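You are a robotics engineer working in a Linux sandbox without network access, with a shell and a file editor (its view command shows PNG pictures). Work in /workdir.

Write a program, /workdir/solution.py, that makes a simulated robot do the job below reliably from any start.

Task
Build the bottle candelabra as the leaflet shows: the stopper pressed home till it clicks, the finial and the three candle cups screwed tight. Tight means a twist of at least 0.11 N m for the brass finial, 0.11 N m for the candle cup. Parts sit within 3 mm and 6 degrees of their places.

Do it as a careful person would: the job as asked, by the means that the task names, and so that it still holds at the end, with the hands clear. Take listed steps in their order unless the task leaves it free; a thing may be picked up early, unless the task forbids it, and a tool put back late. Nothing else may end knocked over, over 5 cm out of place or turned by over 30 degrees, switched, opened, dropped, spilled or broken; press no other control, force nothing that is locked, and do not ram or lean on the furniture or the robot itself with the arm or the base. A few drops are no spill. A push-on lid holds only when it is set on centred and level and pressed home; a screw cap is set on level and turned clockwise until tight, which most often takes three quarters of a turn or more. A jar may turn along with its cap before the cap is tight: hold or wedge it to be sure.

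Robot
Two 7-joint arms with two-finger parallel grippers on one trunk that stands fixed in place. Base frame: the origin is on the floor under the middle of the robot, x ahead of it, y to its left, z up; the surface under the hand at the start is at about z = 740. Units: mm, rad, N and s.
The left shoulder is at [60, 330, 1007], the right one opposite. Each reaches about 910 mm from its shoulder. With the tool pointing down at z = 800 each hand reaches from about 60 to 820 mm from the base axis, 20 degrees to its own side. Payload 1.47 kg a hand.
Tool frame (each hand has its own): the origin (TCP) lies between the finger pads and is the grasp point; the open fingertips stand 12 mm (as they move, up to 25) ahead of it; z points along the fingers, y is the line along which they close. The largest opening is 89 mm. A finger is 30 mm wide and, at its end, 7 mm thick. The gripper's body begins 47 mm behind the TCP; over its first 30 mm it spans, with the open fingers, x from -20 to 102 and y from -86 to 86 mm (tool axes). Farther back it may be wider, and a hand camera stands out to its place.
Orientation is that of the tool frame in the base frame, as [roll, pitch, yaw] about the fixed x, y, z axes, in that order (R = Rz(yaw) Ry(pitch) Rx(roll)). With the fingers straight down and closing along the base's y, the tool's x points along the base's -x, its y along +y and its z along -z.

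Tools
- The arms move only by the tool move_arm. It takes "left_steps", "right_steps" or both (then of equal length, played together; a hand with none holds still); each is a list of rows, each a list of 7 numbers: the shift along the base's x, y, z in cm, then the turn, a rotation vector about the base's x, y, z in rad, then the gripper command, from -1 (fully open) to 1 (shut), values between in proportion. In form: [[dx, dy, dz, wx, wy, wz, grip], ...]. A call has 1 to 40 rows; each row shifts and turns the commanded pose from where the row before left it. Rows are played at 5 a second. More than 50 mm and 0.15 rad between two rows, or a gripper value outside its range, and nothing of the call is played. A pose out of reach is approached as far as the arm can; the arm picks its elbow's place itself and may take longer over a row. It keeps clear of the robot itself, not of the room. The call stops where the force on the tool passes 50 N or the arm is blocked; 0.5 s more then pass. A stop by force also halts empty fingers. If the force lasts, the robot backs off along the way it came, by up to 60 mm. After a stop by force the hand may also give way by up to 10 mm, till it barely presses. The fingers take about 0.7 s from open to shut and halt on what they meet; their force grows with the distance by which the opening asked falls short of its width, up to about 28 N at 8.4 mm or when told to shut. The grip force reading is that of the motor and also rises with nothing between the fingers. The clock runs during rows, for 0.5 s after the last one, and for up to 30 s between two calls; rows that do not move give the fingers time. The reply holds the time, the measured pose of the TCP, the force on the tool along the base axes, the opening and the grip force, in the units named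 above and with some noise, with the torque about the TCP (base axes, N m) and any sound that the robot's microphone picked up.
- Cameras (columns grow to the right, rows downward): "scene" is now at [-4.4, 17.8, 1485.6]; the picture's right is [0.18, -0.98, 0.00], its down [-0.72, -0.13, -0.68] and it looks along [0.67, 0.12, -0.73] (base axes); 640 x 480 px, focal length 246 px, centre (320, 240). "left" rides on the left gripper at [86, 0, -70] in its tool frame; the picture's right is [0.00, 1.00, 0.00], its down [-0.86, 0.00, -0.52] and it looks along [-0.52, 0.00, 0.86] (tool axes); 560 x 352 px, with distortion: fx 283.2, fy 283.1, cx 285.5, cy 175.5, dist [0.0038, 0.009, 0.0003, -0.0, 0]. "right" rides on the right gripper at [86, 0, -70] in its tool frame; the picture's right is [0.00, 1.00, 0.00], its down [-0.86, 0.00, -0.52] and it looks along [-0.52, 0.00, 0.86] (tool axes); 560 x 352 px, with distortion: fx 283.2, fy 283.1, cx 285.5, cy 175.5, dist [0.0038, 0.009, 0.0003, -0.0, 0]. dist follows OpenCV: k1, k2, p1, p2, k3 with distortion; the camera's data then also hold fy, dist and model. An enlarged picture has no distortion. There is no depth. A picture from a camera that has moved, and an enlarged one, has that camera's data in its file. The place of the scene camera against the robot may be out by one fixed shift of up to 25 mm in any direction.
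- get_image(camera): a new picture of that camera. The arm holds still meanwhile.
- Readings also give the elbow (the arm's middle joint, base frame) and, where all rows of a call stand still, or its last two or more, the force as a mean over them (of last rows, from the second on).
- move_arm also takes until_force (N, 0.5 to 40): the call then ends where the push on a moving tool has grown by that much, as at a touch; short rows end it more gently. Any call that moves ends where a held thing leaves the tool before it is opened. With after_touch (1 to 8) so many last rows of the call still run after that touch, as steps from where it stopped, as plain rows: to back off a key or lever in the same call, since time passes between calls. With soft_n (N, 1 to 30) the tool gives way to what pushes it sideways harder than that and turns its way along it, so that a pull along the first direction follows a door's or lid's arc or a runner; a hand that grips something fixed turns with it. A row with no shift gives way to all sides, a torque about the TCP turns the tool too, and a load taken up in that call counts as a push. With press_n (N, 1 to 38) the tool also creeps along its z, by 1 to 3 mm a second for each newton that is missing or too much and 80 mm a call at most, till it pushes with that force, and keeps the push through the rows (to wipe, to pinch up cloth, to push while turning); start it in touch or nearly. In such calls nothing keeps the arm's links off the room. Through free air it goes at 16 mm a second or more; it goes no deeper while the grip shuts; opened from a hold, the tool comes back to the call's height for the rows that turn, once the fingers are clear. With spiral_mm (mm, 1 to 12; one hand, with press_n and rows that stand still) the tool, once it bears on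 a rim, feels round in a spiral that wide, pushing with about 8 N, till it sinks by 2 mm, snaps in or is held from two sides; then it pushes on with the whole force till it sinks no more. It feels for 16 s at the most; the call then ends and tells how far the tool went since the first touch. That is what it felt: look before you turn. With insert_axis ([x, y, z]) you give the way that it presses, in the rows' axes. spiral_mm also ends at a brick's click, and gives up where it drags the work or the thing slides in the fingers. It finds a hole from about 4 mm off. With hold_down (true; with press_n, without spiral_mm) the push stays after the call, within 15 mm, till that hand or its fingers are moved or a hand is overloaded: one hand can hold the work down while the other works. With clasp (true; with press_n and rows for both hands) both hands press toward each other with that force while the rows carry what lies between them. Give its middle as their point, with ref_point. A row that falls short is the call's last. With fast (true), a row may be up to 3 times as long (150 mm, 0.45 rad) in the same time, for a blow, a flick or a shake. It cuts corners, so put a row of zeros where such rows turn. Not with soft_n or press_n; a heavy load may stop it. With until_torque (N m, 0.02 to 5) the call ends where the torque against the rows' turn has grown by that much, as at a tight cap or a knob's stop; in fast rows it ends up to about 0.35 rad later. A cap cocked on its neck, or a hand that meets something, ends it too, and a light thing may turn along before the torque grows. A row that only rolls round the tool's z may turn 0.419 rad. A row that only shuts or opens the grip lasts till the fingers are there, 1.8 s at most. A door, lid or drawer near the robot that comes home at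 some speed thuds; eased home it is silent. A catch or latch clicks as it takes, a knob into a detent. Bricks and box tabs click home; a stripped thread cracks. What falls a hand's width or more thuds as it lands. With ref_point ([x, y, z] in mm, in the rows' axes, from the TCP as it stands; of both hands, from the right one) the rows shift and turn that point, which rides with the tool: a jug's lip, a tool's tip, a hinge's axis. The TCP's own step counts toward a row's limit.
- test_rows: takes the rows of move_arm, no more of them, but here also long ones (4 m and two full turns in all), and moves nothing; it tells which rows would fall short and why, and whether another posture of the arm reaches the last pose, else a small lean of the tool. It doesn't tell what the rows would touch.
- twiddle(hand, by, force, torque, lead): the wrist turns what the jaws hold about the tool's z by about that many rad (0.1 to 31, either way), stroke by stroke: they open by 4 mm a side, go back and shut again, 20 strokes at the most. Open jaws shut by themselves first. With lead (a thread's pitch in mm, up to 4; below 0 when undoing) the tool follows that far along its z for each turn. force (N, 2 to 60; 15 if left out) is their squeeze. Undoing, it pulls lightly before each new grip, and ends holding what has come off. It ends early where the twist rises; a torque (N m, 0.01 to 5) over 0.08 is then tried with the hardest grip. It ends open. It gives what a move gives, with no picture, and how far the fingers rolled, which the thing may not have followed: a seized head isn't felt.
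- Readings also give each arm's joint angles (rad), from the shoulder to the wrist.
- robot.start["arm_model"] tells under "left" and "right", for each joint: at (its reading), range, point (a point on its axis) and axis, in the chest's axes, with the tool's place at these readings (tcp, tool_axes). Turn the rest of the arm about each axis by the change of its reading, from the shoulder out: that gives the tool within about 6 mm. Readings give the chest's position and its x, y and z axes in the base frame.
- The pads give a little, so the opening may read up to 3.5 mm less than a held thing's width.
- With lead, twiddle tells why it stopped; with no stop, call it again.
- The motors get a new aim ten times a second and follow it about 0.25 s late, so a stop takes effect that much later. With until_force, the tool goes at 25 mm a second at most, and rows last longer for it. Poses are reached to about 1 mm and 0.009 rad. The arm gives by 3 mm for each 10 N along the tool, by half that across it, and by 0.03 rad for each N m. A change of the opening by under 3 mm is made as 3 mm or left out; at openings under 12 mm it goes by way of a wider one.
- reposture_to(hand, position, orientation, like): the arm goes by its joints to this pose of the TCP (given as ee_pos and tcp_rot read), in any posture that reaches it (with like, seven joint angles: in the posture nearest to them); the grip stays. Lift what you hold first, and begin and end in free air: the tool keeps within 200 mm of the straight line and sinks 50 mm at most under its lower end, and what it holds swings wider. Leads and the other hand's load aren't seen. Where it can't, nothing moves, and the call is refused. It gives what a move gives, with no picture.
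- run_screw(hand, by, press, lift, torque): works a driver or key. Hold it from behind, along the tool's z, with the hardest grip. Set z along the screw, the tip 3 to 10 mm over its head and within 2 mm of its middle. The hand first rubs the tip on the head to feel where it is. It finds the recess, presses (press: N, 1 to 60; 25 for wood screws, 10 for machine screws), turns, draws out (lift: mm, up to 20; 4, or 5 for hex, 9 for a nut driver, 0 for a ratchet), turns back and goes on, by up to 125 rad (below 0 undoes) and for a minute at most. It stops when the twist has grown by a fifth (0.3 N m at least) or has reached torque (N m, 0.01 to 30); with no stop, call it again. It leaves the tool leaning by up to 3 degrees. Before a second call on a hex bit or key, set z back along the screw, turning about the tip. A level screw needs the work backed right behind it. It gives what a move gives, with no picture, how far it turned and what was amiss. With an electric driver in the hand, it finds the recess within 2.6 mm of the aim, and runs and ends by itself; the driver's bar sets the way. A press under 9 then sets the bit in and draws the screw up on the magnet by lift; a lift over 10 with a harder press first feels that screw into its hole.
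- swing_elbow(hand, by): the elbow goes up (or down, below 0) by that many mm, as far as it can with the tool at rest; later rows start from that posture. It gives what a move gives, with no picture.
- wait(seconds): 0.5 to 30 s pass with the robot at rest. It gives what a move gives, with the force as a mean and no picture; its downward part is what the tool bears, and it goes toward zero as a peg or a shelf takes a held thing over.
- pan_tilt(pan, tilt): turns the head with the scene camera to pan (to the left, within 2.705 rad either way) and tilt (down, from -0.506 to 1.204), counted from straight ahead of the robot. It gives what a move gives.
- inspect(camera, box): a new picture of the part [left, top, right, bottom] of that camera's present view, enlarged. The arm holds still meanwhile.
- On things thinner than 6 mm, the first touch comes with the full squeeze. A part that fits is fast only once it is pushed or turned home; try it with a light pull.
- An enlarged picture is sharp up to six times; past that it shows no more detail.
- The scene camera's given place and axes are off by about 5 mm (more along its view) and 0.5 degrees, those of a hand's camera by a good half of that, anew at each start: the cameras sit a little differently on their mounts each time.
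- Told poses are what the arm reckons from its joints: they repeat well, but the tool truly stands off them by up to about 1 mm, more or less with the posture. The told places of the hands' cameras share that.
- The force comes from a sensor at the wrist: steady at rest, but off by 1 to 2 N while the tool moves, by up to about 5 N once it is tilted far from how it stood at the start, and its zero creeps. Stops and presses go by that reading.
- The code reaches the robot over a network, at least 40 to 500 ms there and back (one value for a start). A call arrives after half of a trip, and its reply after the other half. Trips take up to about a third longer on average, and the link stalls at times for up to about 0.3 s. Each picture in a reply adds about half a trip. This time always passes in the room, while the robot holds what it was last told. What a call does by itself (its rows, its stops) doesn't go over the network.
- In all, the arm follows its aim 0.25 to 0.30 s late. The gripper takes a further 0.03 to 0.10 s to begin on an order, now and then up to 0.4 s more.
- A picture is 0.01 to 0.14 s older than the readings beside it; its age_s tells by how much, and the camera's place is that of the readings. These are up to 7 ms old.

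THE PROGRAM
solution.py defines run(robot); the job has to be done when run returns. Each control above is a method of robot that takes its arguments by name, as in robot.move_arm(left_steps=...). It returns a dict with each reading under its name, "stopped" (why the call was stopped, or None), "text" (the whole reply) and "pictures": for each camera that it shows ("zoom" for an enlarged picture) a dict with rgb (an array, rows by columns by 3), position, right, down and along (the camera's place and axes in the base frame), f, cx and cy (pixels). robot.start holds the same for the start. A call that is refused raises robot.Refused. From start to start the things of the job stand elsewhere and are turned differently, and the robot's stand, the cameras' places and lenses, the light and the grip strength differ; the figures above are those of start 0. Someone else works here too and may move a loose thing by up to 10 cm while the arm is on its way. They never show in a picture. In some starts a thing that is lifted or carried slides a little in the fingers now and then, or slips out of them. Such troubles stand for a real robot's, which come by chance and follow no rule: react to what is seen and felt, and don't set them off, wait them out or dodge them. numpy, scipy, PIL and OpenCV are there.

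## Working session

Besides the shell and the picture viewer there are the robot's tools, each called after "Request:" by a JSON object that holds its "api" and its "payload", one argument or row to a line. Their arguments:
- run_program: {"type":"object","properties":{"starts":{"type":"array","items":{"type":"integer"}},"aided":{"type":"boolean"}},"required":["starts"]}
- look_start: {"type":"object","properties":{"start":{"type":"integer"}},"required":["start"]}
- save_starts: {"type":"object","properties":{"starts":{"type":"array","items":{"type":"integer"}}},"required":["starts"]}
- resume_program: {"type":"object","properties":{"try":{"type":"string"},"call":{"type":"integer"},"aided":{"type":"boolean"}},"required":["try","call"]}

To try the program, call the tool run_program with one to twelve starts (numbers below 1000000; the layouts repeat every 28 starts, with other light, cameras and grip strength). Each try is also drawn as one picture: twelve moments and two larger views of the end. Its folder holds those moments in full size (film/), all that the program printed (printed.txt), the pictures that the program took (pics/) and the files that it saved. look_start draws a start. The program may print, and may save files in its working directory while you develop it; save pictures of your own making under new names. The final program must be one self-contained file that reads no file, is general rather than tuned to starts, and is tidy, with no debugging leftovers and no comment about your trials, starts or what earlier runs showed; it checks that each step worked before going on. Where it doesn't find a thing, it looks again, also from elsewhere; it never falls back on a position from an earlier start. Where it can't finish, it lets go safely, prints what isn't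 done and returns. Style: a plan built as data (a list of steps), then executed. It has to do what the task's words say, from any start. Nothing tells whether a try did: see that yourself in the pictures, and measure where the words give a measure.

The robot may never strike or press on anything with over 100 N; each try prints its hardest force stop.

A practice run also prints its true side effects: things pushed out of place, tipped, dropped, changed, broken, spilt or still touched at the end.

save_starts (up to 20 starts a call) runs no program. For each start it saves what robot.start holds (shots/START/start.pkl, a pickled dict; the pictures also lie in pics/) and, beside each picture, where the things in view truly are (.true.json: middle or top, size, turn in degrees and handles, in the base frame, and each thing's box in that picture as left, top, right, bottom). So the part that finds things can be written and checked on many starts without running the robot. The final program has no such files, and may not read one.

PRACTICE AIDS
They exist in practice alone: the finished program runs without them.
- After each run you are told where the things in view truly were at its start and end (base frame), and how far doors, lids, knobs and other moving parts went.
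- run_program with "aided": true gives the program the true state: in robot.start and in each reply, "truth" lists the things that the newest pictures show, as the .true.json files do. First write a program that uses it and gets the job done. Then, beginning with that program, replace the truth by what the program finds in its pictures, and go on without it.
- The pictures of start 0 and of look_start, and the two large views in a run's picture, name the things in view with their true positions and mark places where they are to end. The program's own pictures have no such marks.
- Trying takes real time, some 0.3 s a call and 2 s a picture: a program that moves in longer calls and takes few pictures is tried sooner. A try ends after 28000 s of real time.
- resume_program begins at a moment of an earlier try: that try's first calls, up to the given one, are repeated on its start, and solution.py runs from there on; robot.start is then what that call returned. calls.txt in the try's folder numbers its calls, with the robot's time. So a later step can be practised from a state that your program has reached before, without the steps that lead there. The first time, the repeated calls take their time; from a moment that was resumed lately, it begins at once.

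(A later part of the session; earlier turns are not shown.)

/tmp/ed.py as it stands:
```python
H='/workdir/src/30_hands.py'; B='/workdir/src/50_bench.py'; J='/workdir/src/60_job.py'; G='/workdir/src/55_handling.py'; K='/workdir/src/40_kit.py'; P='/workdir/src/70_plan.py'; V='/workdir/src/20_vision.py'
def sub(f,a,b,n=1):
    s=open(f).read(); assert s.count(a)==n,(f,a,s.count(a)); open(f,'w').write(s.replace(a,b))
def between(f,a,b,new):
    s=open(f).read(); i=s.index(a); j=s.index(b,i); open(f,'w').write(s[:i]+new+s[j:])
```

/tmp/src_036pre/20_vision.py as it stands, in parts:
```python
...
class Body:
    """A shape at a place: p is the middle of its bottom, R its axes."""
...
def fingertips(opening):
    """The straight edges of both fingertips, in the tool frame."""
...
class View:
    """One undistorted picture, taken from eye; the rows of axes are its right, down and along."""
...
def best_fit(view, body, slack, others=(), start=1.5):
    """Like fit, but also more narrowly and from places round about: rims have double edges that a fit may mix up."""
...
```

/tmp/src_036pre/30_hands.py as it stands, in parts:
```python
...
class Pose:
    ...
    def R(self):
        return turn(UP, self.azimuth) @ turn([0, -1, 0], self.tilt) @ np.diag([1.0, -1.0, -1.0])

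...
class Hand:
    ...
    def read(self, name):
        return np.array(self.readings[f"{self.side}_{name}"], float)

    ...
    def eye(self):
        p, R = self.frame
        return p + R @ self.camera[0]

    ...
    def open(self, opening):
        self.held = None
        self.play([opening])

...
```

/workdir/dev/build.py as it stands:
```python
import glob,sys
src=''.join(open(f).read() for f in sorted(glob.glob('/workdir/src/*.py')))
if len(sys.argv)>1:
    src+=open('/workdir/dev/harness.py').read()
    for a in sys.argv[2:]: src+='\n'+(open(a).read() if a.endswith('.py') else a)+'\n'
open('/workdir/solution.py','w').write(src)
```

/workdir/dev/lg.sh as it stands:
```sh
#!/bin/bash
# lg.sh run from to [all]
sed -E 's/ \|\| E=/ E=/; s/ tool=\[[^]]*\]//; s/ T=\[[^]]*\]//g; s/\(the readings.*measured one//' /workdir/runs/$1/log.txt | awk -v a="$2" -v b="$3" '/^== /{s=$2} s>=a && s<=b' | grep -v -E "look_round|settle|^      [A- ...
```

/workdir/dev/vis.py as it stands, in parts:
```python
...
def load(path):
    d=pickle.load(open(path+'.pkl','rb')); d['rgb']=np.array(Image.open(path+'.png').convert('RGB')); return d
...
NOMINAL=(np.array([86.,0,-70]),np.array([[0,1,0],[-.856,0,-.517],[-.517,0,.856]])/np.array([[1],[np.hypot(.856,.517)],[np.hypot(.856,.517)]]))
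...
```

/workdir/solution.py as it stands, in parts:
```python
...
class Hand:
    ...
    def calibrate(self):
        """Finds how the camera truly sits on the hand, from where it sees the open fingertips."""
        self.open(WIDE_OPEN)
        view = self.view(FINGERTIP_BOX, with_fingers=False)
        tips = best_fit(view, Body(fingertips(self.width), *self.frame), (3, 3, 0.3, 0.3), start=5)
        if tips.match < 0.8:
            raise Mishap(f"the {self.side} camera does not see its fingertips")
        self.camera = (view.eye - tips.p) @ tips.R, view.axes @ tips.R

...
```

View /tmp/m.png

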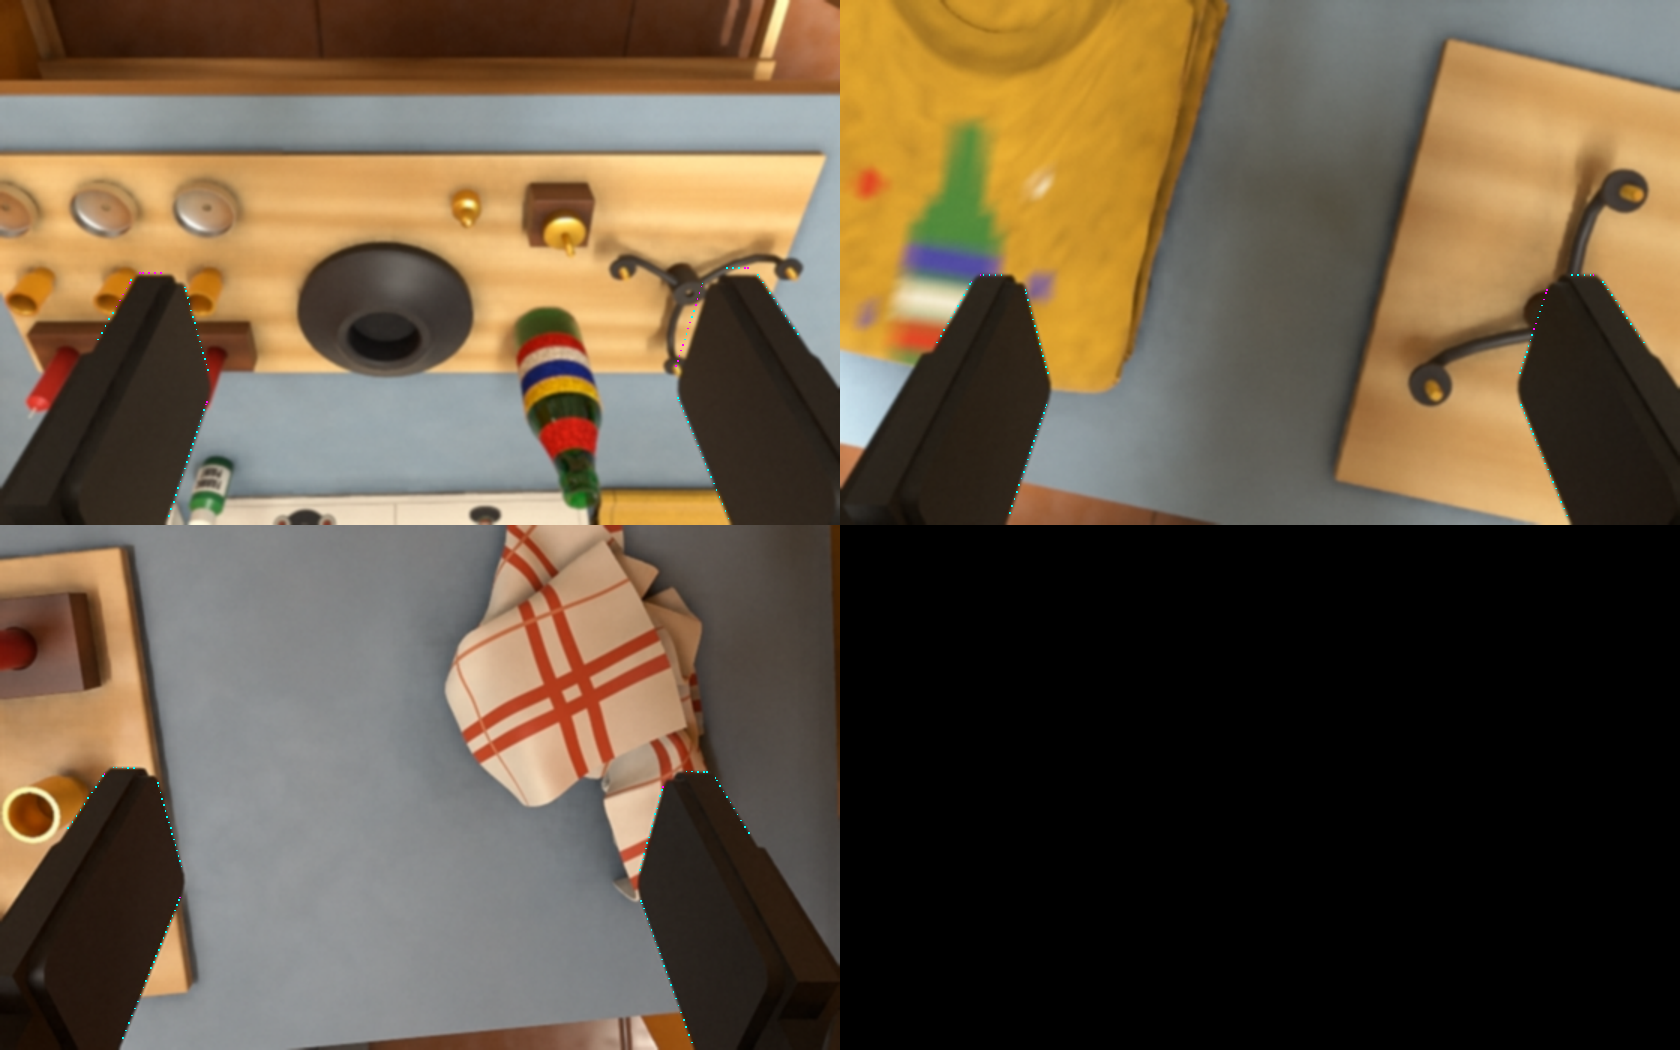

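```bash
cd /workdir && cat > /tmp/cal2.py <<'E'
exec(open('/workdir/dev/vis.py').read())
import json,time
seen=set(); res=[]
for r in sorted(glob.glob('runs/0[23]*_start*'),reverse=True):
    st=r.split('start')[1]
    if st in seen: continue
    for f in sorted(glob.glob(r+'/pics/*_zoom.json'))[:3]:
        j=json.load(open(f))
        if not 400<j['f']<416: continue
        seen.add(st)
        j['rgb']=np.array(Image.open(f[:-5]+'.png').convert('RGB'))
        v=View(j,NOMINAL[0],NOMINAL[1])
        b=best_fit(v,Body(fingertips(88.7),np.zeros(3),np.eye(3)),(3,3,.3,.3),start=5)
        c=best_fit(v,b,(3,3,.3,.3),start=3)
        ang=np.degrees(Rotation.from_matrix(c.R@b.R.T).magnitude())
        res.append((np.linalg.norm(c.p-b.p),ang,b.match,c.match))
        if st=='113' or res[-1][0]>.3: print(st,f[-14:],b.p.round(1),round(b.match,2),c.p.round(1),round(c.match,2),round(ang,2))
print(np.percentile(res,[0,10,50,90,100],axis=0))
E
python3 /tmp/cal2.py; cat dev/hook_drop.py
```

```text
113 /002_zoom.json [-0.2  4.1 -4.5] 0.75 [-0.2  4.3 -5.4] 0.98 0.44
113 /012_zoom.json [-0.2  4.4 -5.5] 0.94 [-0.2  4.4 -5.5] 0.93 0.08
113 /016_zoom.json [ 1.8 -1.9 -0.3] 0.98 [ 1.8 -1.9 -0.3] 0.98 0.04
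[[0.   0.01 0.75 0.93]
 [0.01 0.03 0.95 0.95]
 [0.01 0.05 0.98 0.98]
 [0.03 0.1  1.   1.  ]
 [1.01 0.44 1.   1.  ]]
_DROP = dict(left=0, rng=None)
_play0 = Hand.play
def _play(s, items, **guard):
    names = [f.name for f in _tb.extract_stack()]
    if _DROP['left'] and s.held and 'line_up' in names and 'travel' in names and ('back_out' not in names or _DROP['rng'].random() < .15):
        _DROP['left'] -= 1
        k = int(_DROP['rng'].random() * (len(items) - 1))
        _log(f'   DROP in row {k} of {len(items)} at {_f(items[k].p)}')
        rows = []
        for i, it in enumerate(items[:k + 3]):
            if i == k: s.opening = min(s.width + 8, 89)
            rows.append(s.row_for(it))
        s.call(s.robot.move_arm, **{f"{s.side}_steps": rows})
        return _play0(s, [SHUT, SHUT], **guard)
    return _play0(s, items, **guard)
Hand.play = _play
def _hook(job, k):
    if _DROP['rng'] is None:
        _DROP['rng'] = np.random.default_rng(int(abs(job.hands['left'].robot.start['pictures']['scene']['position'][0]) * 1000) + DEV.get('salt', 0))
    _DROP['left'] = DEV['drops'].get(k, 0)
DEV['hook'] = _hook
_carry1 = carry_out
def carry_out(job, words, *rest):
    if [s[0] for s in PLAN].index(words) in DEV.get('skip', ()): return True
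    return _carry1(job, words, *rest)
_carry2 = carry_out
def carry_out(job, words, *rest):
    k = [s[0] for s in PLAN].index(words)
    if k == 18 and 13 in DEV.get('skip', ()):
        for n in ARMS: PLACES[f'cup {n}'].seat += 4.2
    if k >= 19 and k < 22 and PLACES[rest[1]].on not in job.built: return True
    ok = _carry2(job, words, *rest)
    if not ok and k >= 9:
        _log('   STEP FAILED'); print('step failed', k); job.give_up(); job.stale = True
        return True
    return ok
```

```bash
cd /workdir && cat > /tmp/e3.py <<'E'
exec(open('/tmp/ed.py').read())
sub(H,'''        tips = best_fit(view, Body(fingertips(self.width), *self.frame), (3, 3, 0.3, 0.3), start=5)
        if tips.match < 0.8:
''','''        tips = Body(fingertips(self.width), *self.frame)
        for reach in (5, 3):
            tips = best_fit(view, tips, (3, 3, 0.3, 0.3), start=reach)
        if tips.match < 0.85:
''')
E
python3 /tmp/e3.py && python3 dev/build.py dev dev/hook_drop.py "TRIES=6" "DEV['drops']={3:1,5:1,6:1,10:1,12:1,19:1}" "DEV['skip']=(13,14,15,16,17,22)" "DEV['stop_after']=19" "DEV['salt']=7" && python3 -m py_compile solution.py
```

```text
(no output)
```

Request:
{"api": "run_program", "payload": {
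  "starts": [26,27,28,29],
  "aided": true
}}

```text
start 26: the program ran to its end; ended at 1449 s after 579 calls; force stops 0; side effects: none; picture: runs/037_start26/film.png
truly, at the start (base frame, mm): small banded bottle middle [710.0, 210.0, 824.0], turned 0.0 degrees; three-armed bracket middle [663.0, 315.0, 775.0], turned -90.0 degrees; drip pan middle [575.0, -65.0, 754.0], turned 0.0 degrees; short red candle middle [725.0, -80.0, 784.0], turned 0.0 degrees; drip pan middle [575.0, -143.0, 754.0], turned 0.0 degrees; short red candle middle [725.0, -145.0, 784.0], turned 0.0 degrees; drip pan middle [575.0, -221.0, 754.0], turned 0.0 degrees; short red candle middle [725.0, -210.0, 784.0], turned 0.0 degrees; brass stopper middle [575.0, 205.0, 779.0], turned 0.0 degrees; brass finial middle [570.0, 135.0, 765.0], turned 0.0 degrees; candle cup middle [647.0, -75.0, 765.0], turned 0.0 degrees; candle cup middle [647.0, -145.0, 765.0], turned 0.0 degrees; candle cup middle [647.0, -215.0, 765.0], turned 0.0 degrees; work board middle [650.0, 70.0, 756.0], turned -90.0 degrees
truly, at the end (base frame, mm): small banded bottle middle [685.0, 69.0, 834.0], turned -13.0 degrees; three-armed bracket middle [703.0, 69.0, 939.0], turned -91.0 degrees; drip pan middle [758.0, 69.0, 954.0], turned -9.0 degrees; short red candle middle [927.0, -22.0, 749.0], turned 178.0 degrees; drip pan middle [651.0, 132.0, 955.0], turned 5.0 degrees; short red candle middle [757.0, 69.0, 1003.0], turned 34.0 degrees; drip pan middle [648.0, 7.0, 955.0], turned 18.0 degrees; short red candle middle [725.0, -210.0, 784.0], turned 0.0 degrees; brass stopper middle [685.0, 69.0, 915.0], turned -161.0 degrees; brass finial middle [685.0, 69.0, 953.0], turned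 24.0 degrees; candle cup middle [757.0, 68.0, 972.0], turned -56.0 degrees; candle cup middle [647.0, -145.0, 765.0], turned 0.0 degrees; candle cup middle [647.0, -215.0, 765.0], turned 0.0 degrees; folded yellow t-shirt middle [668.0, 608.0, 771.0], turned -89.0 degrees; folded yellow t-shirt middle [679.0, 601.0, 750.0], turned -91.0 degrees; iron foot middle [685.0, 70.0, 766.0], turned -90.0 degrees
Trying to set the stopper into the bottle: the part slipped out of the fingers.
Trying to set the bracket on the stopper: the part slipped out of the fingers.
Trying to start the finial on its thread: the part slipped out of the fingers.
Trying to set pan 2 on its stud: the part slipped out of the fingers.
Trying to start cup 1 on its thread: the part slipped out of the fingers.
Trying to stand candle 1 in its cup: the part slipped out of the fingers.

start 27: the program ran to its end; ended at 1600 s after 588 calls; force stops 0; side effects: none; picture: runs/037_start27/film.png
truly, at the start (base frame, mm): small banded bottle middle [710.0, 210.0, 824.0], turned 0.0 degrees; three-armed bracket middle [663.0, 315.0, 775.0], turned -90.0 degrees; drip pan middle [575.0, -65.0, 754.0], turned 0.0 degrees; short red candle middle [725.0, -80.0, 784.0], turned 0.0 degrees; drip pan middle [575.0, -143.0, 754.0], turned 0.0 degrees; short red candle middle [725.0, -145.0, 784.0], turned 0.0 degrees; drip pan middle [575.0, -221.0, 754.0], turned 0.0 degrees; short red candle middle [725.0, -210.0, 784.0], turned 0.0 degrees; brass stopper middle [575.0, 205.0, 779.0], turned 0.0 degrees; brass finial middle [570.0, 135.0, 765.0], turned 0.0 degrees; candle cup middle [647.0, -75.0, 765.0], turned 0.0 degrees; candle cup middle [647.0, -145.0, 765.0], turned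 0.0 degrees; candle cup middle [647.0, -215.0, 765.0], turned 0.0 degrees; work board middle [650.0, 70.0, 756.0], turned -90.0 degrees; iron foot middle [685.0, 70.0, 766.0], turned -90.0 degrees
truly, at the end (base frame, mm): small banded bottle middle [686.0, 70.0, 834.0], turned -12.0 degrees; three-armed bracket middle [704.0, 70.0, 939.0], turned -90.0 degrees; drip pan middle [758.0, 70.0, 954.0], turned -7.0 degrees; short red candle middle [775.0, 22.0, 761.0], turned 169.0 degrees; drip pan middle [651.0, 133.0, 955.0], turned 32.0 degrees; short red candle middle [758.0, 70.0, 1003.0], turned 34.0 degrees; drip pan middle [649.0, 9.0, 955.0], turned 18.0 degrees; short red candle middle [725.0, -210.0, 784.0], turned 0.0 degrees; brass stopper middle [686.0, 70.0, 915.0], turned 58.0 degrees; brass finial middle [686.0, 70.0, 953.0], turned -166.0 degrees; candle cup middle [758.0, 70.0, 972.0], turned -63.0 degrees; candle cup middle [647.0, -145.0, 765.0], turned 0.0 degrees; candle cup middle [647.0, -215.0, 765.0], turned 0.0 degrees; folded yellow t-shirt middle [668.0, 608.0, 771.0], turned -89.0 degrees; folded yellow t-shirt middle [679.0, 601.0, 750.0], turned -91.0 degrees; iron foot middle [685.0, 70.0, 766.0], turned -90.0 degrees
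Trying to set the stopper into the bottle: the part slipped out of the fingers.
Trying to set the stopper into the bottle: no stopper is to be seen.
Trying to set the bracket on the stopper: the part slipped out of the fingers.
Trying to start the finial on its thread: the part slipped out of the fingers.
Trying to set pan 2 on its stud: the part slipped out of the fingers.
Trying to start cup 1 on its thread: the part slipped out of the fingers.
Trying to stand candle 1 in its cup: the part slipped out of the fingers.

start 28: the program ran to its end; ended at 761 s after 239 calls; force stops 0; side effects: none; picture: runs/037_start28/film.png
truly, at the start (base frame, mm): small banded bottle middle [710.0, 210.0, 824.0], turned 0.0 degrees; three-armed bracket middle [663.0, 315.0, 775.0], turned -90.0 degrees; drip pan middle [575.0, -65.0, 754.0], turned 0.0 degrees; short red candle middle [725.0, -80.0, 784.0], turned 0.0 degrees; drip pan middle [575.0, -143.0, 754.0], turned 0.0 degrees; short red candle middle [725.0, -145.0, 784.0], turned 0.0 degrees; drip pan middle [575.0, -221.0, 754.0], turned 0.0 degrees; short red candle middle [725.0, -210.0, 784.0], turned 0.0 degrees; brass stopper middle [575.0, 205.0, 779.0], turned 0.0 degrees; brass finial middle [570.0, 135.0, 765.0], turned 0.0 degrees; candle cup middle [647.0, -75.0, 765.0], turned 0.0 degrees; candle cup middle [647.0, -145.0, 765.0], turned 0.0 degrees; candle cup middle [647.0, -215.0, 765.0], turned 0.0 degrees; tea towel middle [677.0, -489.0, 761.0], its own corners [[565.0, -495.0, 741.0], [656.0, -537.0, 741.0], [805.0, -512.0, 741.0], [662.0, -516.0, 799.0]], 20% lying open; work board middle [650.0, 70.0, 756.0], turned -90.0 degrees; iron foot middle [685.0, 70.0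, 766.0], turned -90.0 degrees
truly, at the end (base frame, mm): small banded bottle middle [685.0, 70.0, 834.0], turned -13.0 degrees; three-armed bracket middle [738.0, 289.0, 767.0], turned -56.0 degrees; drip pan middle [575.0, -65.0, 754.0], turned 0.0 degrees; short red candle middle [725.0, -80.0, 784.0], turned 0.0 degrees; drip pan middle [575.0, -143.0, 754.0], turned 0.0 degrees; short red candle middle [725.0, -145.0, 784.0], turned 0.0 degrees; drip pan middle [575.0, -221.0, 754.0], turned 0.0 degrees; short red candle middle [725.0, -210.0, 784.0], turned 0.0 degrees; brass stopper middle [561.0, 301.0, 765.0], turned -121.0 degrees; brass finial middle [570.0, 135.0, 765.0], turned 0.0 degrees; candle cup middle [647.0, -75.0, 765.0], turned 0.0 degrees; candle cup middle [647.0, -145.0, 765.0], turned 0.0 degrees; candle cup middle [647.0, -215.0, 765.0], turned 0.0 degrees; tea towel middle [677.0, -489.0, 761.0], its own corners [[565.0, -495.0, 741.0], [656.0, -537.0, 741.0], [805.0, -512.0, 741.0], [662.0, -516.0, 799.0]], 20% lying open; folded yellow t-shirt middle [668.0, 608.0, 771.0], turned -89.0 degrees; folded yellow t-shirt middle [679.0, 601.0, 750.0], turned -91.0 degrees
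Trying to set the stopper into the bottle: the part slipped out of the fingers.
Trying to set the stopper into the bottle: the stopper is not where it was seen.
Trying to set the stopper into the bottle: the stopper is not where it was seen.
Trying to set the stopper into the bottle: the stopper is not where it was seen.
Trying to set the stopper into the bottle: the stopper is not where it was seen.
Trying to set the stopper into the bottle: the stopper is not where it was seen.
Not done: set the stopper into the bottle; press the stopper home; set the bracket on the stopper; start the finial on its thread; screw the finial tight; square the bracket for the pans; set pan 1 on its stud; set pan 2 on its stud; set pan 3 on its stud; start cup 1 on its thread; screw cup 1 tight; start cup 2 on its thread; screw cup 2 tight; start cup 3 on its thread; screw cup 3 tight; square the bracket for the candles; stand candle 1 in its cup; stand candle 2 in its cup; stand candle 3 in its cup; check the candelabra and go clear.

start 29: the program ran to its end; ended at 1597 s after 541 calls; force stops 0; side effects: none; picture: runs/037_start29/film.png
truly, at the start (base frame, mm): small banded bottle middle [710.0, 210.0, 824.0], turned 0.0 degrees; three-armed bracket middle [663.0, 315.0, 775.0], turned -90.0 degrees; drip pan middle [575.0, -65.0, 754.0], turned 0.0 degrees; short red candle middle [725.0, -80.0, 784.0], turned 0.0 degrees; drip pan middle [575.0, -143.0, 754.0], turned 0.0 degrees; short red candle middle [725.0, -145.0, 784.0], turned 0.0 degrees; drip pan middle [575.0, -221.0, 754.0], turned 0.0 degrees; short red candle middle [725.0, -210.0, 784.0], turned 0.0 degrees; brass stopper middle [575.0, 205.0, 779.0], turned 0.0 degrees; brass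 finial middle [570.0, 135.0, 765.0], turned 0.0 degrees; candle cup middle [647.0, -75.0, 765.0], turned 0.0 degrees; candle cup middle [647.0, -145.0, 765.0], turned 0.0 degrees; candle cup middle [647.0, -215.0, 765.0], turned 0.0 degrees; work board middle [650.0, 70.0, 756.0], turned -90.0 degrees; iron foot middle [685.0, 70.0, 766.0], turned -90.0 degrees
truly, at the end (base frame, mm): small banded bottle middle [686.0, 69.0, 834.0], turned -14.0 degrees; three-armed bracket middle [704.0, 69.0, 939.0], turned -91.0 degrees; drip pan middle [757.0, 68.0, 954.0], turned -8.0 degrees; short red candle middle [712.0, -109.0, 774.0], turned -24.0 degrees; drip pan middle [651.0, 131.0, 955.0], turned 9.0 degrees; short red candle middle [725.0, -145.0, 784.0], turned 0.0 degrees; drip pan middle [649.0, 8.0, 955.0], turned 18.0 degrees; short red candle middle [758.0, 68.0, 1003.0], turned 20.0 degrees; brass stopper middle [686.0, 69.0, 915.0], turned 5.0 degrees; brass finial middle [686.0, 69.0, 953.0], turned 16.0 degrees; candle cup middle [642.0, -113.0, 762.0], turned -139.0 degrees; candle cup middle [758.0, 68.0, 972.0], turned -78.0 degrees; candle cup middle [647.0, -215.0, 765.0], turned 0.0 degrees; folded yellow t-shirt middle [668.0, 608.0, 771.0], turned -89.0 degrees; folded yellow t-shirt middle [679.0, 601.0, 750.0], turned -91.0 degrees; white dish middle [875.0, 630.0, 751.0], turned -90.0 degrees
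Trying to set the stopper into the bottle: the part slipped out of the fingers.
Trying to set the bracket on the stopper: the part slipped out of the fingers.
Trying to start the finial on its thread: the part slipped out of the fingers.
Trying to set pan 2 on its stud: the part slipped out of the fingers.
Trying to start cup 1 on its thread: the part slipped out of the fingers.
Trying to stand candle 1 in its cup: the part slipped out of the fingers.
Trying to stand candle 1 in its cup: the candle does not sit on its place.
```

```bash
cd /workdir && W=190 dev/lg.sh 037_start28 3 4 all | grep -v "_play\|swing_elbow\|reposture\|settle\|CANDLE\|PAN\|CUP" | cut -c1-190 | head -90
```

```text
== 3 set the stopper into the bottle (call 37, t 82)
   L6 pick_up STOPPER m=0.90 p=[573.8 205.7 749.9] d=[0.1 0.8 -1.0] lean=0.4 yaw=-0.1 | true [575 205] z[751 807] yaw 0.0 tilt 0
   L7 pick_up STOPPER m=0.90 p=[573.7 205.5 749.4] d=[-0.1 -0.2 -0.5] lean=0.4 yaw=-0.1 | true [575 205] z[751 807] yaw 0.0 tilt 0
   DROP in row 2 of 10 at [626.4 145.6 925.0]
   MISHAP the part slipped out of the fingers
   L8 look_over STOPPER m=0.38 FAIL p=[680.1 70.5 883.9] d=[-3.2 -0.3 -3.1] lean=0.1 yaw=-0.0 | true [615 159] z[749 805] yaw 4.0 tilt 0
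   L9 look_over STOPPER m=0.42 FAIL p=[682.9 71.2 889.0] d=[-0.3 0.3 2.0] lean=0.1 yaw=-0.0 | true [615 159] z[749 805] yaw 4.0 tilt 0
   L10 look_over STOPPER m=0.95 p=[614.2 159.1 747.7] d=[1.8 2.6 -3.0] lean=0.2 yaw=0.0 | true [615 159] z[749 805] yaw 4.0 tilt 0
   SURVEY (S8) cpu 47
   L11 pick_up STOPPER m=0.07 FAIL p=[604.6 157.6 748.7] d=[-9.6 -1.5 0.1] lean=0.1 yaw=-0.0 | true [657 211] z[736 794] yaw -23.0 tilt 71
   MISHAP the stopper is not where it was seen
   L12 look_over STOPPER m=0.39 FAIL p=[683.3 70.6 886.7] d=[-0.0 -0.3 -0.3] lean=0.0 yaw=0.0 | true [657 211] z[736 794] yaw -23.0 tilt 71
   L13 look_over STOPPER m=0.39 FAIL p=[681.0 74.3 886.7] d=[-2.3 3.4 -0.3] lean=0.1 yaw=0.0 | true [657 211] z[736 794] yaw -23.0 tilt 71
   L14 look_over STOPPER m=0.82 p=[673.7 230.9 754.6] d=[-2.4 -0.3 5.3] lean=70.4 yaw=-133.6 | true [657 211] z[736 794] yaw -23.0 tilt 71
   SURVEY (S12) cpu 91
      STOPPER m=0.82 p=[673.7 230.9 755.3] lean=70 yaw=-134 | true [657 211] z[736 794] yaw -23.0 tilt 71
   L15 pick_up STOPPER m=0.76 p=[673.1 232.3 754.8] d=[-0.7 1.4 -0.5] lean=70.7 yaw=-133.2 | true [657 211] z[736 794] yaw -23.0 tilt 71
   L16 pick_up STOPPER m=0.89 p=[673.4 232.2 754.4] d=[0.3 -0.1 -0.4] lean=70.8 yaw=-133.4 | true [657 211] z[736 794] yaw -23.0 tilt 71
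   L17 fetch STOPPER m=0.35 FAIL p=[662.4 237.3 802.3] d=[-0.8 0.0 -1.9] lean=68.3 yaw=-107.7 | true [656 211] z[786 844] yaw -21.0 tilt 71
   L18 pick_up STOPPER m=0.03 FAIL p=[565.5 289.6 748.7] d=[-2.5 -1.0 0.1] lean=0.1 yaw=-25.6 | true [590 253] z[733 796] yaw -21.0 tilt 118
   MISHAP the stopper is not where it was seen
   L19 look_over STOPPER m=0.36 FAIL p=[680.7 73.5 886.7] d=[-2.6 2.6 -0.3] lean=0.0 yaw=-0.0 | true [590 253] z[733 796] yaw -21.0 tilt 118
   L20 look_over STOPPER m=0.38 FAIL p=[681.8 70.7 885.4] d=[-1.5 -0.2 -1.6] lean=0.2 yaw=0.0 | true [590 253] z[733 796] yaw -21.0 tilt 118
   L21 look_over STOPPER m=0.86 p=[589.6 277.8 775.8] d=[0.1 -0.4 -0.9] lean=118.0 yaw=89.3 | true [590 253] z[733 796] yaw -21.0 tilt 118
   SURVEY (S16) cpu 93
      STOPPER m=0.86 p=[589.6 277.8 777.0] lean=118 yaw=89 | true [590 253] z[733 796] yaw -21.0 tilt 118
   L22 pick_up STOPPER m=0.80 p=[589.8 278.1 776.3] d=[0.3 0.3 -0.7] lean=117.8 yaw=89.4 | true [590 253] z[733 796] yaw -21.0 tilt 118
   L23 pick_up STOPPER m=0.81 p=[590.1 278.2 775.5] d=[0.3 0.1 -0.9] lean=117.6 yaw=89.4 | true [590 253] z[733 796] yaw -21.0 tilt 118
   L24 fetch STOPPER m=0.27 FAIL p=[604.2 275.4 823.6] d=[3.4 0.1 -1.6] lean=117.0 yaw=64.9 | true [590 253] z[783 845] yaw -23.0 tilt 115
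   L25 pick_up STOPPER m=0.17 FAIL p=[718.1 213.1 774.7] d=[3.0 0.3 -0.2] lean=70.6 yaw=-79.8 | true [711 190] z[736 794] yaw 60.0 tilt 71
   MISHAP the stopper is not where it was seen
   L26 look_over STOPPER m=0.39 FAIL p=[680.1 70.4 884.3] d=[-3.1 -0.5 -2.7] lean=0.1 yaw=0.0 | true [711 190] z[736 794] yaw 60.0 tilt 71
   L27 look_over STOPPER m=0.37 FAIL p=[683.3 70.6 886.6] d=[0.1 -0.3 -0.4] lean=0.1 yaw=-0.0 | true [711 190] z[736 794] yaw 60.0 tilt 71
   L28 look_over BRACKET m=0.94 p=[721.9 279.2 746.5] d=[4.2 0.8 -6.1] lean=0.1 yaw=32.4 | true [723 278] z[748 786] yaw -58.0 tilt 0
   L29 look_over STOPPER m=0.09 FAIL p=[564.5 117.3 805.2] d=[-0.5 1.7 56.3] lean=171.5 yaw=-180.0 | true [711 190] z[736 794] yaw 60.0 tilt 71
   L30 look_over STOPPER m=0.31 FAIL p=[711.4 186.2 745.2] d=[4.1 6.9 -3.8] lean=6.8 yaw=-0.2 | true [711 190] z[736 794] yaw 60.0 tilt 71
   L31 look_over STOPPER m=0.85 p=[692.3 210.1 755.0] d=[-0.2 1.4 -0.5] lean=70.9 yaw=-46.1 | true [711 190] z[736 794] yaw 60.0 tilt 71
   SURVEY (S20) cpu 147
      STOPPER m=0.85 p=[692.3 210.1 755.5] lean=71 yaw=-46 | true [711 190] z[736 794] yaw 60.0 tilt 71
   L32 pick_up STOPPER m=0.74 p=[692.0 209.8 755.0] d=[-0.3 -0.3 -0.5] lean=71.0 yaw=-46.0 | true [711 190] z[736 794] yaw 60.0 tilt 71
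   L33 pick_up STOPPER m=0.70 p=[691.8 209.3 754.3] d=[-0.2 -0.5 -0.6] lean=70.9 yaw=-45.7 | true [711 190] z[736 794] yaw 60.0 tilt 71
   L34 fetch STOPPER m=0.73 p=[691.9 208.8 804.0] d=[0.4 -0.3 -0.0] lean=71.0 yaw=-46.0 | true [711 189] z[786 844] yaw 60.0 tilt 71
   L35 pick_up STOPPER m=0.40 FAIL p=[596.0 289.6 759.3] d=[1.5 -6.7 -0.5] lean=74.2 yaw=-78.9 | true [573 277] z[736 794] yaw -49.0 tilt 71
   MISHAP the stopper is not where it was seen
   L36 look_over STOPPER m=0.38 FAIL p=[683.3 70.9 886.8] d=[0.0 0.0 -0.2] lean=0.1 yaw=0.0 | true [573 277] z[736 794] yaw -49.0 tilt 71
   L37 look_over STOPPER m=0.37 FAIL p=[680.7 73.2 887.2] d=[-2.6 2.3 0.2] lean=0.1 yaw=-0.0 | true [573 277] z[736 794] yaw -49.0 tilt 71
   L38 look_over BRACKET m=0.94 p=[721.9 277.6 746.4] d=[3.6 -1.1 -6.2] lean=0.1 yaw=33.6 | true [723 279] z[748 786] yaw -56.0 tilt 0
   L39 look_over STOPPER m=0.25 FAIL p=[574.6 273.2 736.6] d=[7.7 -2.0 -12.2] lean=8.9 yaw=0.7 | true [573 277] z[736 794] yaw -49.0 tilt 71
   L40 look_over STOPPER m=0.90 p=[595.3 287.7 755.2] d=[0.3 -1.8 0.5] lean=70.4 yaw=-151.0 | true [573 277] z[736 794] yaw -49.0 tilt 71
   SURVEY (S24) cpu 169
      STOPPER m=0.90 p=[595.3 287.7 755.3] lean=70 yaw=-151 | true [573 277] z[736 794] yaw -49.0 tilt 71
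   L41 pick_up STOPPER m=0.93 p=[594.1 288.4 755.0] d=[-1.2 0.7 -0.3] lean=70.4 yaw=-150.6 | true [573 277] z[736 794] yaw -49.0 tilt 71
   L42 pick_up STOPPER m=0.90 p=[594.5 288.3 755.0] d=[0.4 -0.1 -0.1] lean=70.4 yaw=-150.6 | true [573 277] z[736 794] yaw -49.0 tilt 71
   L43 fetch STOPPER m=0.87 p=[595.7 289.4 804.2] d=[0.2 0.7 0.1] lean=70.9 yaw=-150.6 | true [573 277] z[785 843] yaw -49.0 tilt 71
   L44 pick_up STOPPER m=0.21 FAIL p=[584.6 288.7 756.0] d=[-4.3 -10.6 0.2] lean=71.4 yaw=131.0 | true [561 301] z[737 794] yaw -121.0 tilt 71
   MISHAP the stopper is not where it was seen
```

```bash
cd /workdir && W=190 dev/lg.sh 037_start29 19 20 all | grep -v "_play\|swing_elbow\|reposture\|settle\|PAN" | cut -c1-190 | head -80
```

```text
== 19 stand candle 1 in its cup (call 477, t 1403)
   L80 pick_up CANDLE m=0.88 p=[724.1 -79.0 748.6] d=[1.5 2.5 0.2] lean=0.1 yaw=-0.0 | true [725 -80] z[749 819] yaw 0.0 tilt 0
   L81 pick_up CANDLE m=0.94 p=[724.0 -79.2 747.8] d=[-0.0 -0.2 -0.8] lean=0.2 yaw=-0.0 | true [725 -80] z[749 819] yaw 0.0 tilt 0
   DROP in row 1 of 18 at [721.8 -71.1 929.3]
   MISHAP the part slipped out of the fingers
   L82 look_over BRACKET m=0.88 p=[684.5 69.6 919.8] d=[-0.5 0.6 -1.0] lean=0.1 yaw=-0.7 | true [686 69] z[920 958] yaw -91.0 tilt 0
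   L83 look_over CANDLE m=0.29 FAIL p=[753.9 63.6 966.4] d=[-2.6 -5.1 -2.4] lean=0.6 yaw=-0.7 | true [712 -109] z[762 787] yaw -24.0 tilt 90
   L84 look_over CANDLE m=0.31 FAIL p=[753.3 69.3 962.3] d=[-3.2 0.6 -6.5] lean=0.7 yaw=-0.7 | true [712 -109] z[762 787] yaw -24.0 tilt 90
   L85 look_over CANDLE m=0.87 p=[724.8 -75.6 772.2] d=[-1.7 1.4 4.5] lean=88.2 yaw=-117.4 | true [712 -109] z[762 787] yaw -24.0 tilt 90
   L86 look_over CUP m=0.88 p=[630.0 -99.1 758.4] d=[-1.3 4.5 -1.5] lean=88.5 yaw=-46.4 | true [642 -113] z[743 780] yaw -139.0 tilt 90
   SURVEY (S36) cpu 91
      CANDLE m=0.87 p=[724.8 -75.6 772.2] lean=88 yaw=-117 | true [712 -109] z[762 787] yaw -24.0 tilt 90
      CUP m=0.88 p=[630.0 -99.1 761.2] lean=88 yaw=-46 | true [642 -113] z[743 780] yaw -139.0 tilt 90
   L87 pick_up CANDLE m=0.97 p=[724.2 -209.4 748.2] d=[3.3 0.8 -0.2] lean=0.2 yaw=0.0 | true [725 -210] z[749 819] yaw 0.0 tilt 0
   L88 pick_up CANDLE m=0.94 p=[724.5 -209.5 748.0] d=[0.4 -0.1 -0.2] lean=0.1 yaw=0.0 | true [725 -210] z[749 819] yaw 0.0 tilt 0
   L89 line_up CANDLE m=0.91 p=[728.4 52.3 1001.0] d=[-0.2 -0.1 -0.3] lean=0.2 yaw=19.6 | true [729 52] z[1002 1072] yaw 20.0 tilt 0
   L90 line_up CUP m=0.97 p=[756.7 68.3 953.7] d=[0.1 -0.4 -1.5] lean=0.4 yaw=-0.7 | true [758 68] z[955 988] yaw -78.0 tilt 0
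   L91 set_on CANDLE m=0.50 FAIL p=[757.6 68.4 970.7] d=[0.6 0.4 3.8] lean=0.1 yaw=20.0 | true [758 68] z[968 1038] yaw 20.0 tilt 0
   MISHAP the candle does not sit on its place
   L92 look_over BRACKET m=0.78 p=[684.7 69.2 920.3] d=[0.2 -0.4 -0.5] lean=0.0 yaw=-0.7 | true [686 69] z[920 958] yaw -91.0 tilt 0
   L93 look_over CANDLE m=0.95 p=[757.0 68.2 967.1] d=[0.2 -0.1 -1.7] lean=0.2 yaw=-0.7 | true [758 68] z[968 1038] yaw 20.0 tilt 0
```

```bash
cd /workdir && sed -n '/L14 look_over/,/L18 pick_up/p;/L32 pick_up/,/L35 pick_up/p;/L41 pick_up/,/L44 pick_up/p' runs/037_start28/log.txt | grep -v "SURVEY\|^      " | sed 's/ || E=.*//; s/T=\[[^]]*\] //' | cut -c1-200; sed -n '/L10 look_over/,/L11 pick_up/p' runs/037_start28/log.txt | grep -v "^      [CP]" | sed 's/ || E=.*//; s/T=\[[^]]*\] //' | cut -c1-200
```

```text
   L14 look_over STOPPER m=0.82 p=[673.7 230.9 754.6] d=[-2.4 -0.3 5.3] lean=70.4 yaw=-133.6 tool=[-10.5 -23.3 105.2] | true [657 211] z[736 794] yaw -23.0 tilt 71
#95 [255] _play l13 p=[656.9 210.6 825.2] e=[-0.0 -0.0 0.1] az=-104.7/-105 t=0.1 F=[0.1 0.0 -0.3] w=58.9  
   L15 pick_up STOPPER m=0.76 p=[673.1 232.3 754.8] d=[-0.7 1.4 -0.5] lean=70.7 yaw=-133.2 tool=[-25.2 -9.8 70.4] | true [657 211] z[736 794] yaw -23.0 tilt 71
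#97 [258] _play l1 p=[656.8 211.5 824.2] e=[0.4 -0.4 -0.2] az=-104.2/-104 t=0.2 F=[0.1 0.2 -0.2] w=58.9  
#98 [259] _play l1 p=[656.3 212.1 824.1] e=[-0.1 0.2 -0.3] az=-104.2/-104 t=-0.3 F=[0.1 0.2 -0.3] w=58.9  
#99 [261] _play l10 p=[655.9 212.2 775.1] e=[-0.5 0.3 0.7] az=-104.2/-104 t=0.0 F=[0.1 0.1 -0.1] w=58.9  
   L16 pick_up STOPPER m=0.89 p=[673.4 232.2 754.4] d=[0.3 -0.1 -0.4] lean=70.8 yaw=-133.4 tool=[-23.7 -12.2 20.6] | true [657 211] z[736 794] yaw -23.0 tilt 71
#101 [265] _play l1 p=[655.8 212.1 775.2] e=[-0.6 0.2 0.8] az=-104.2/-104 t=0.0 F=[0.0 0.2 -0.2] w=30.4  
#102 [266] _play l3 p=[655.9 211.9 825.0] e=[-0.5 0.0 0.6] az=-104.2/-104 t=0.0 F=[0.2 0.1 -0.8] w=30.4   | true [656 211] z[786 844] yaw -21.0 tilt 71
   L17 fetch STOPPER m=0.35 FAIL p=[662.4 237.3 802.3] d=[-0.8 0.0 -1.9] lean=68.3 yaw=-107.7 tool=[-26.2 -0.3 22.7] | true [656 211] z[786 844] yaw -21.0 tilt 71
#104 [290] _play l37 p=[557.6 294.5 807.8] e=[-0.8 0.6 0.7] az=-24.6/-24 t=68.3 F=[2.1 -0.9 -0.1] w=30.4   | true [568 290] z[772 839] yaw 100.0 tilt 21
#105 [293] _play l13 p=[557.8 294.2 781.1] e=[-0.6 0.3 -0.0] az=-24.7/-24 t=68.3 F=[2.1 -0.7 -0.1] w=30.4   | true [568 290] z[746 813] yaw 100.0 tilt 21
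#106 [294] _play l1 p=[557.8 294.1 781.1] e=[-0.6 0.2 -0.0] az=-24.7/-24 t=68.3 F=[1.9 -1.0 0.4] w=42.0  
#107 [300] _play l20 p=[567.4 291.4 848.3] e=[-0.6 0.8 0.8] az=-41.5/-41 t=0.3 F=[0.0 0.0 -0.3] w=53.1  
#108 [301] swing_elbow left p=[568.3 290.6 847.6] E=[196 379 1267] q=[-0.58 0.36 0.69 2.04 -0.30 0.84 -0.44] None
   L18 pick_up STOPPER m=0.03 FAIL p=[565.5 289.6 748.7] d=[-2.5 -1.0 0.1] lean=0.1 yaw=-25.6 tool=[-1.9 2.0 98.9] | true [590 253] z[733 796] yaw -21.0 tilt 118
   L32 pick_up STOPPER m=0.74 p=[692.0 209.8 755.0] d=[-0.3 -0.3 -0.5] lean=71.0 yaw=-46.0 tool=[-1.2 -25.5 69.7] | true [711 190] z[736 794] yaw 60.0 tilt 71
#177 [545] _play l1 p=[709.6 191.5 825.7] e=[-0.0 1.4 1.3] az=42.0/42 t=0.2 F=[-0.2 0.1 -0.4] w=79.5  
#178 [547] _play l1 p=[710.0 189.9 823.5] e=[0.4 -0.2 -0.9] az=42.0/42 t=-0.3 F=[-0.2 0.0 -0.2] w=79.5  
#179 [548] _play l1 p=[708.9 189.6 823.5] e=[-0.7 -0.5 -0.9] az=42.0/42 t=0.2 F=[-0.2 -0.2 -0.2] w=79.5  
#180 [549] _play l1 p=[709.8 190.2 824.7] e=[0.2 0.1 0.3] az=41.5/42 t=-0.3 F=[-0.1 -0.1 -0.2] w=79.5  
#181 [552] _play l11 p=[709.7 190.2 774.7] e=[0.1 0.1 0.3] az=42.0/42 t=0.1 F=[-0.1 0.1 -0.3] w=79.5  
   L33 pick_up STOPPER m=0.70 p=[691.8 209.3 754.3] d=[-0.2 -0.5 -0.6] lean=70.9 yaw=-45.7 tool=[-0.6 -26.2 20.3] | true [711 190] z[736 794] yaw 60.0 tilt 71
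#183 [556] _play l1 p=[709.9 190.1 775.1] e=[0.3 -0.0 0.7] az=42.0/42 t=0.2 F=[-0.4 0.1 2.0] w=54.8  
#184 [558] _play l3 p=[709.5 189.9 824.9] e=[-0.1 -0.2 0.5] az=42.0/42 t=0.2 F=[-0.2 0.2 -0.6] w=54.8   | true [711 189] z[786 844] yaw 60.0 tilt 71
   L34 fetch STOPPER m=0.73 p=[691.9 208.8 804.0] d=[0.4 -0.3 -0.0] lean=71.0 yaw=-46.0 tool=[-0.5 -25.9 20.8] | true [711 189] z[786 844] yaw 60.0 tilt 71
#186 [580] _play l25 p=[565.8 296.9 801.5] e=[-0.1 -0.4 -0.3] az=-64.4/-64 t=42.3 F=[0.4 0.4 0.0] w=54.8   | true [569 289] z[773 816] yaw 7.0 tilt 76
#187 [581] swing_elbow left p=[566.1 297.1 801.9] E=[302 360 1177] q=[-0.04 0.80 -0.41 1.80 -1.83 -1.07 0.72] None
#188 [585] _play l14 p=[565.3 297.3 775.6] e=[-0.6 0.0 -0.2] az=-64.4/-64 t=41.8 F=[0.4 0.4 -0.1] w=54.8   | true [569 290] z[747 790] yaw 5.0 tilt 76
#189 [586] _play l1 p=[565.4 297.4 775.7] e=[-0.5 0.1 -0.1] az=-64.4/-64 t=41.8 F=[0.4 0.3 0.3] w=66.4  
#190 [601] _play l17 p=[552.3 287.3 830.8] e=[-0.4 0.5 0.1] az=12.7/13 t=41.8 F=[0.7 -0.9 -0.6] w=53.6  
#191 [602] swing_elbow left p=[552.5 287.2 830.9] E=[161 231 1269] q=[1.03 0.35 -0.74 2.63 0.42 -0.40 0.17] None
   L35 pick_up STOPPER m=0.40 FAIL p=[596.0 289.6 759.3] d=[1.5 -6.7 -0.5] lean=74.2 yaw=-78.9 tool=[-15.8 7.4 81.9] | true [573 277] z[736 794] yaw -49.0 tilt 71
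   L41 pick_up STOPPER m=0.93 p=[594.1 288.4 755.0] d=[-1.2 0.7 -0.3] lean=70.4 yaw=-150.6 tool=[56.6 -1.9 52.0] | true [573 277] z[736 794] yaw -49.0 tilt 71
#223 [722] _play l1 p=[576.6 279.0 828.3] e=[0.3 -0.1 -0.7] az=27.6/28 t=-33.3 F=[-0.7 1.0 0.2] w=41.5  
#224 [723] _play l1 p=[576.5 278.8 830.1] e=[0.2 -0.3 1.1] az=27.6/28 t=-32.7 F=[-0.5 1.1 0.1] w=41.5  
#225 [724] _play l1 p=[576.7 279.5 828.6] e=[0.4 0.4 -0.4] az=27.6/28 t=-33.1 F=[-0.6 1.0 0.2] w=41.5  
#226 [725] _play l1 p=[575.6 278.7 828.7] e=[-0.7 -0.4 -0.3] az=27.6/28 t=-33.2 F=[-0.5 1.2 0.2] w=41.5  
#227 [728] _play l10 p=[576.2 279.2 779.2] e=[-0.1 0.1 0.2] az=27.6/28 t=-32.8 F=[-0.6 1.1 0.3] w=41.5  
   L42 pick_up STOPPER m=0.90 p=[594.5 288.3 755.0] d=[0.4 -0.1 -0.1] lean=70.4 yaw=-150.6 tool=[30.3 0.4 9.3] | true [573 277] z[736 794] yaw -49.0 tilt 71
#229 [731] _play l1 p=[576.2 279.2 779.3] e=[-0.1 0.1 0.3] az=27.6/28 t=-32.8 F=[-0.5 1.2 0.3] w=29.6  
#230 [733] _play l3 p=[577.3 279.6 828.4] e=[1.0 0.5 -0.6] az=27.6/28 t=-32.8 F=[-0.5 1.0 -0.3] w=29.6   | true [573 277] z[785 843] yaw -49.0 tilt 71
   L43 fetch STOPPER m=0.87 p=[595.7 289.4 804.2] d=[0.2 0.7 0.1] lean=70.9 yaw=-150.6 tool=[30.6 -0.2 9.1] | true [573 277] z[785 843] yaw -49.0 tilt 71
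#232 [745] _play l12 p=[573.0 313.0 805.2] e=[0.2 0.8 -0.5] az=-41.5/-42 t=-32.6 F=[-0.5 0.4 -0.9] w=29.6   | true [570 316] z[762 820] yaw -118.0 tilt 71
#233 [748] _play l13 p=[573.2 313.2 779.9] e=[0.4 1.0 0.2] az=-41.6/-42 t=-32.5 F=[-0.3 0.5 -0.7] w=29.6   | true [570 316] z[737 795] yaw -118.0 tilt 71
#234 [749] _play l1 p=[573.1 313.2 779.9] e=[0.3 1.0 0.2] az=-41.5/-42 t=-32.6 F=[-0.4 0.3 -0.3] w=41.2  
#235 [754] _play l16 p=[558.0 327.2 828.9] e=[0.2 0.7 -0.1] az=-41.6/-41 t=42.1 F=[0.6 -0.1 -0.2] w=53.9  
#236 [756] swing_elbow left p=[558.9 327.0 829.5] E=[160 393 1280] q=[-0.89 0.27 0.82 2.38 1.37 0.35 -2.14] None
   L44 pick_up STOPPER m=0.21 FAIL p=[584.6 288.7 756.0] d=[-4.3 -10.6 0.2] lean=71.4 yaw=131.0 tool=[-16.2 11.4 84.5] | true [561 301] z[737 794] yaw -121.0 tilt 71
   L10 look_over STOPPER m=0.95 p=[614.2 159.1 747.7] d=[1.8 2.6 -3.0] lean=0.2 yaw=0.0 tool=[-34.6 -1.2 134.0] | true [615 159] z[749 805] yaw 4.0 tilt 0
   SURVEY (S8) cpu 47
      BRACKET m=0.91 p=[643.2 315.3 756.2] lean=0 yaw=0 | true [645 315] z[756 794] yaw -90.0 tilt 0
      FINIAL m=0.87 p=[568.7 134.9 748.6] lean=0 yaw=0 | true [570 135] z[749 781] yaw 0.0 tilt 0
      STOPPER m=0.95 p=[614.2 159.1 748.6] lean=0 yaw=0 | true [615 159] z[749 805] yaw 4.0 tilt 0
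#72 [180] _play l10 p=[615.0 160.2 846.4] e=[0.7 1.1 -1.1] az=-14.1/-14 t=-0.1 F=[0.0 0.1 -0.3] w=53.9  
   L11 pick_up STOPPER m=0.07 FAIL p=[604.6 157.6 748.7] d=[-9.6 -1.5 0.1] lean=0.1 yaw=-0.0 tool=[-9.3 5.0 97.7] | true [657 211] z[736 794] yaw -23.0 tilt 71
```

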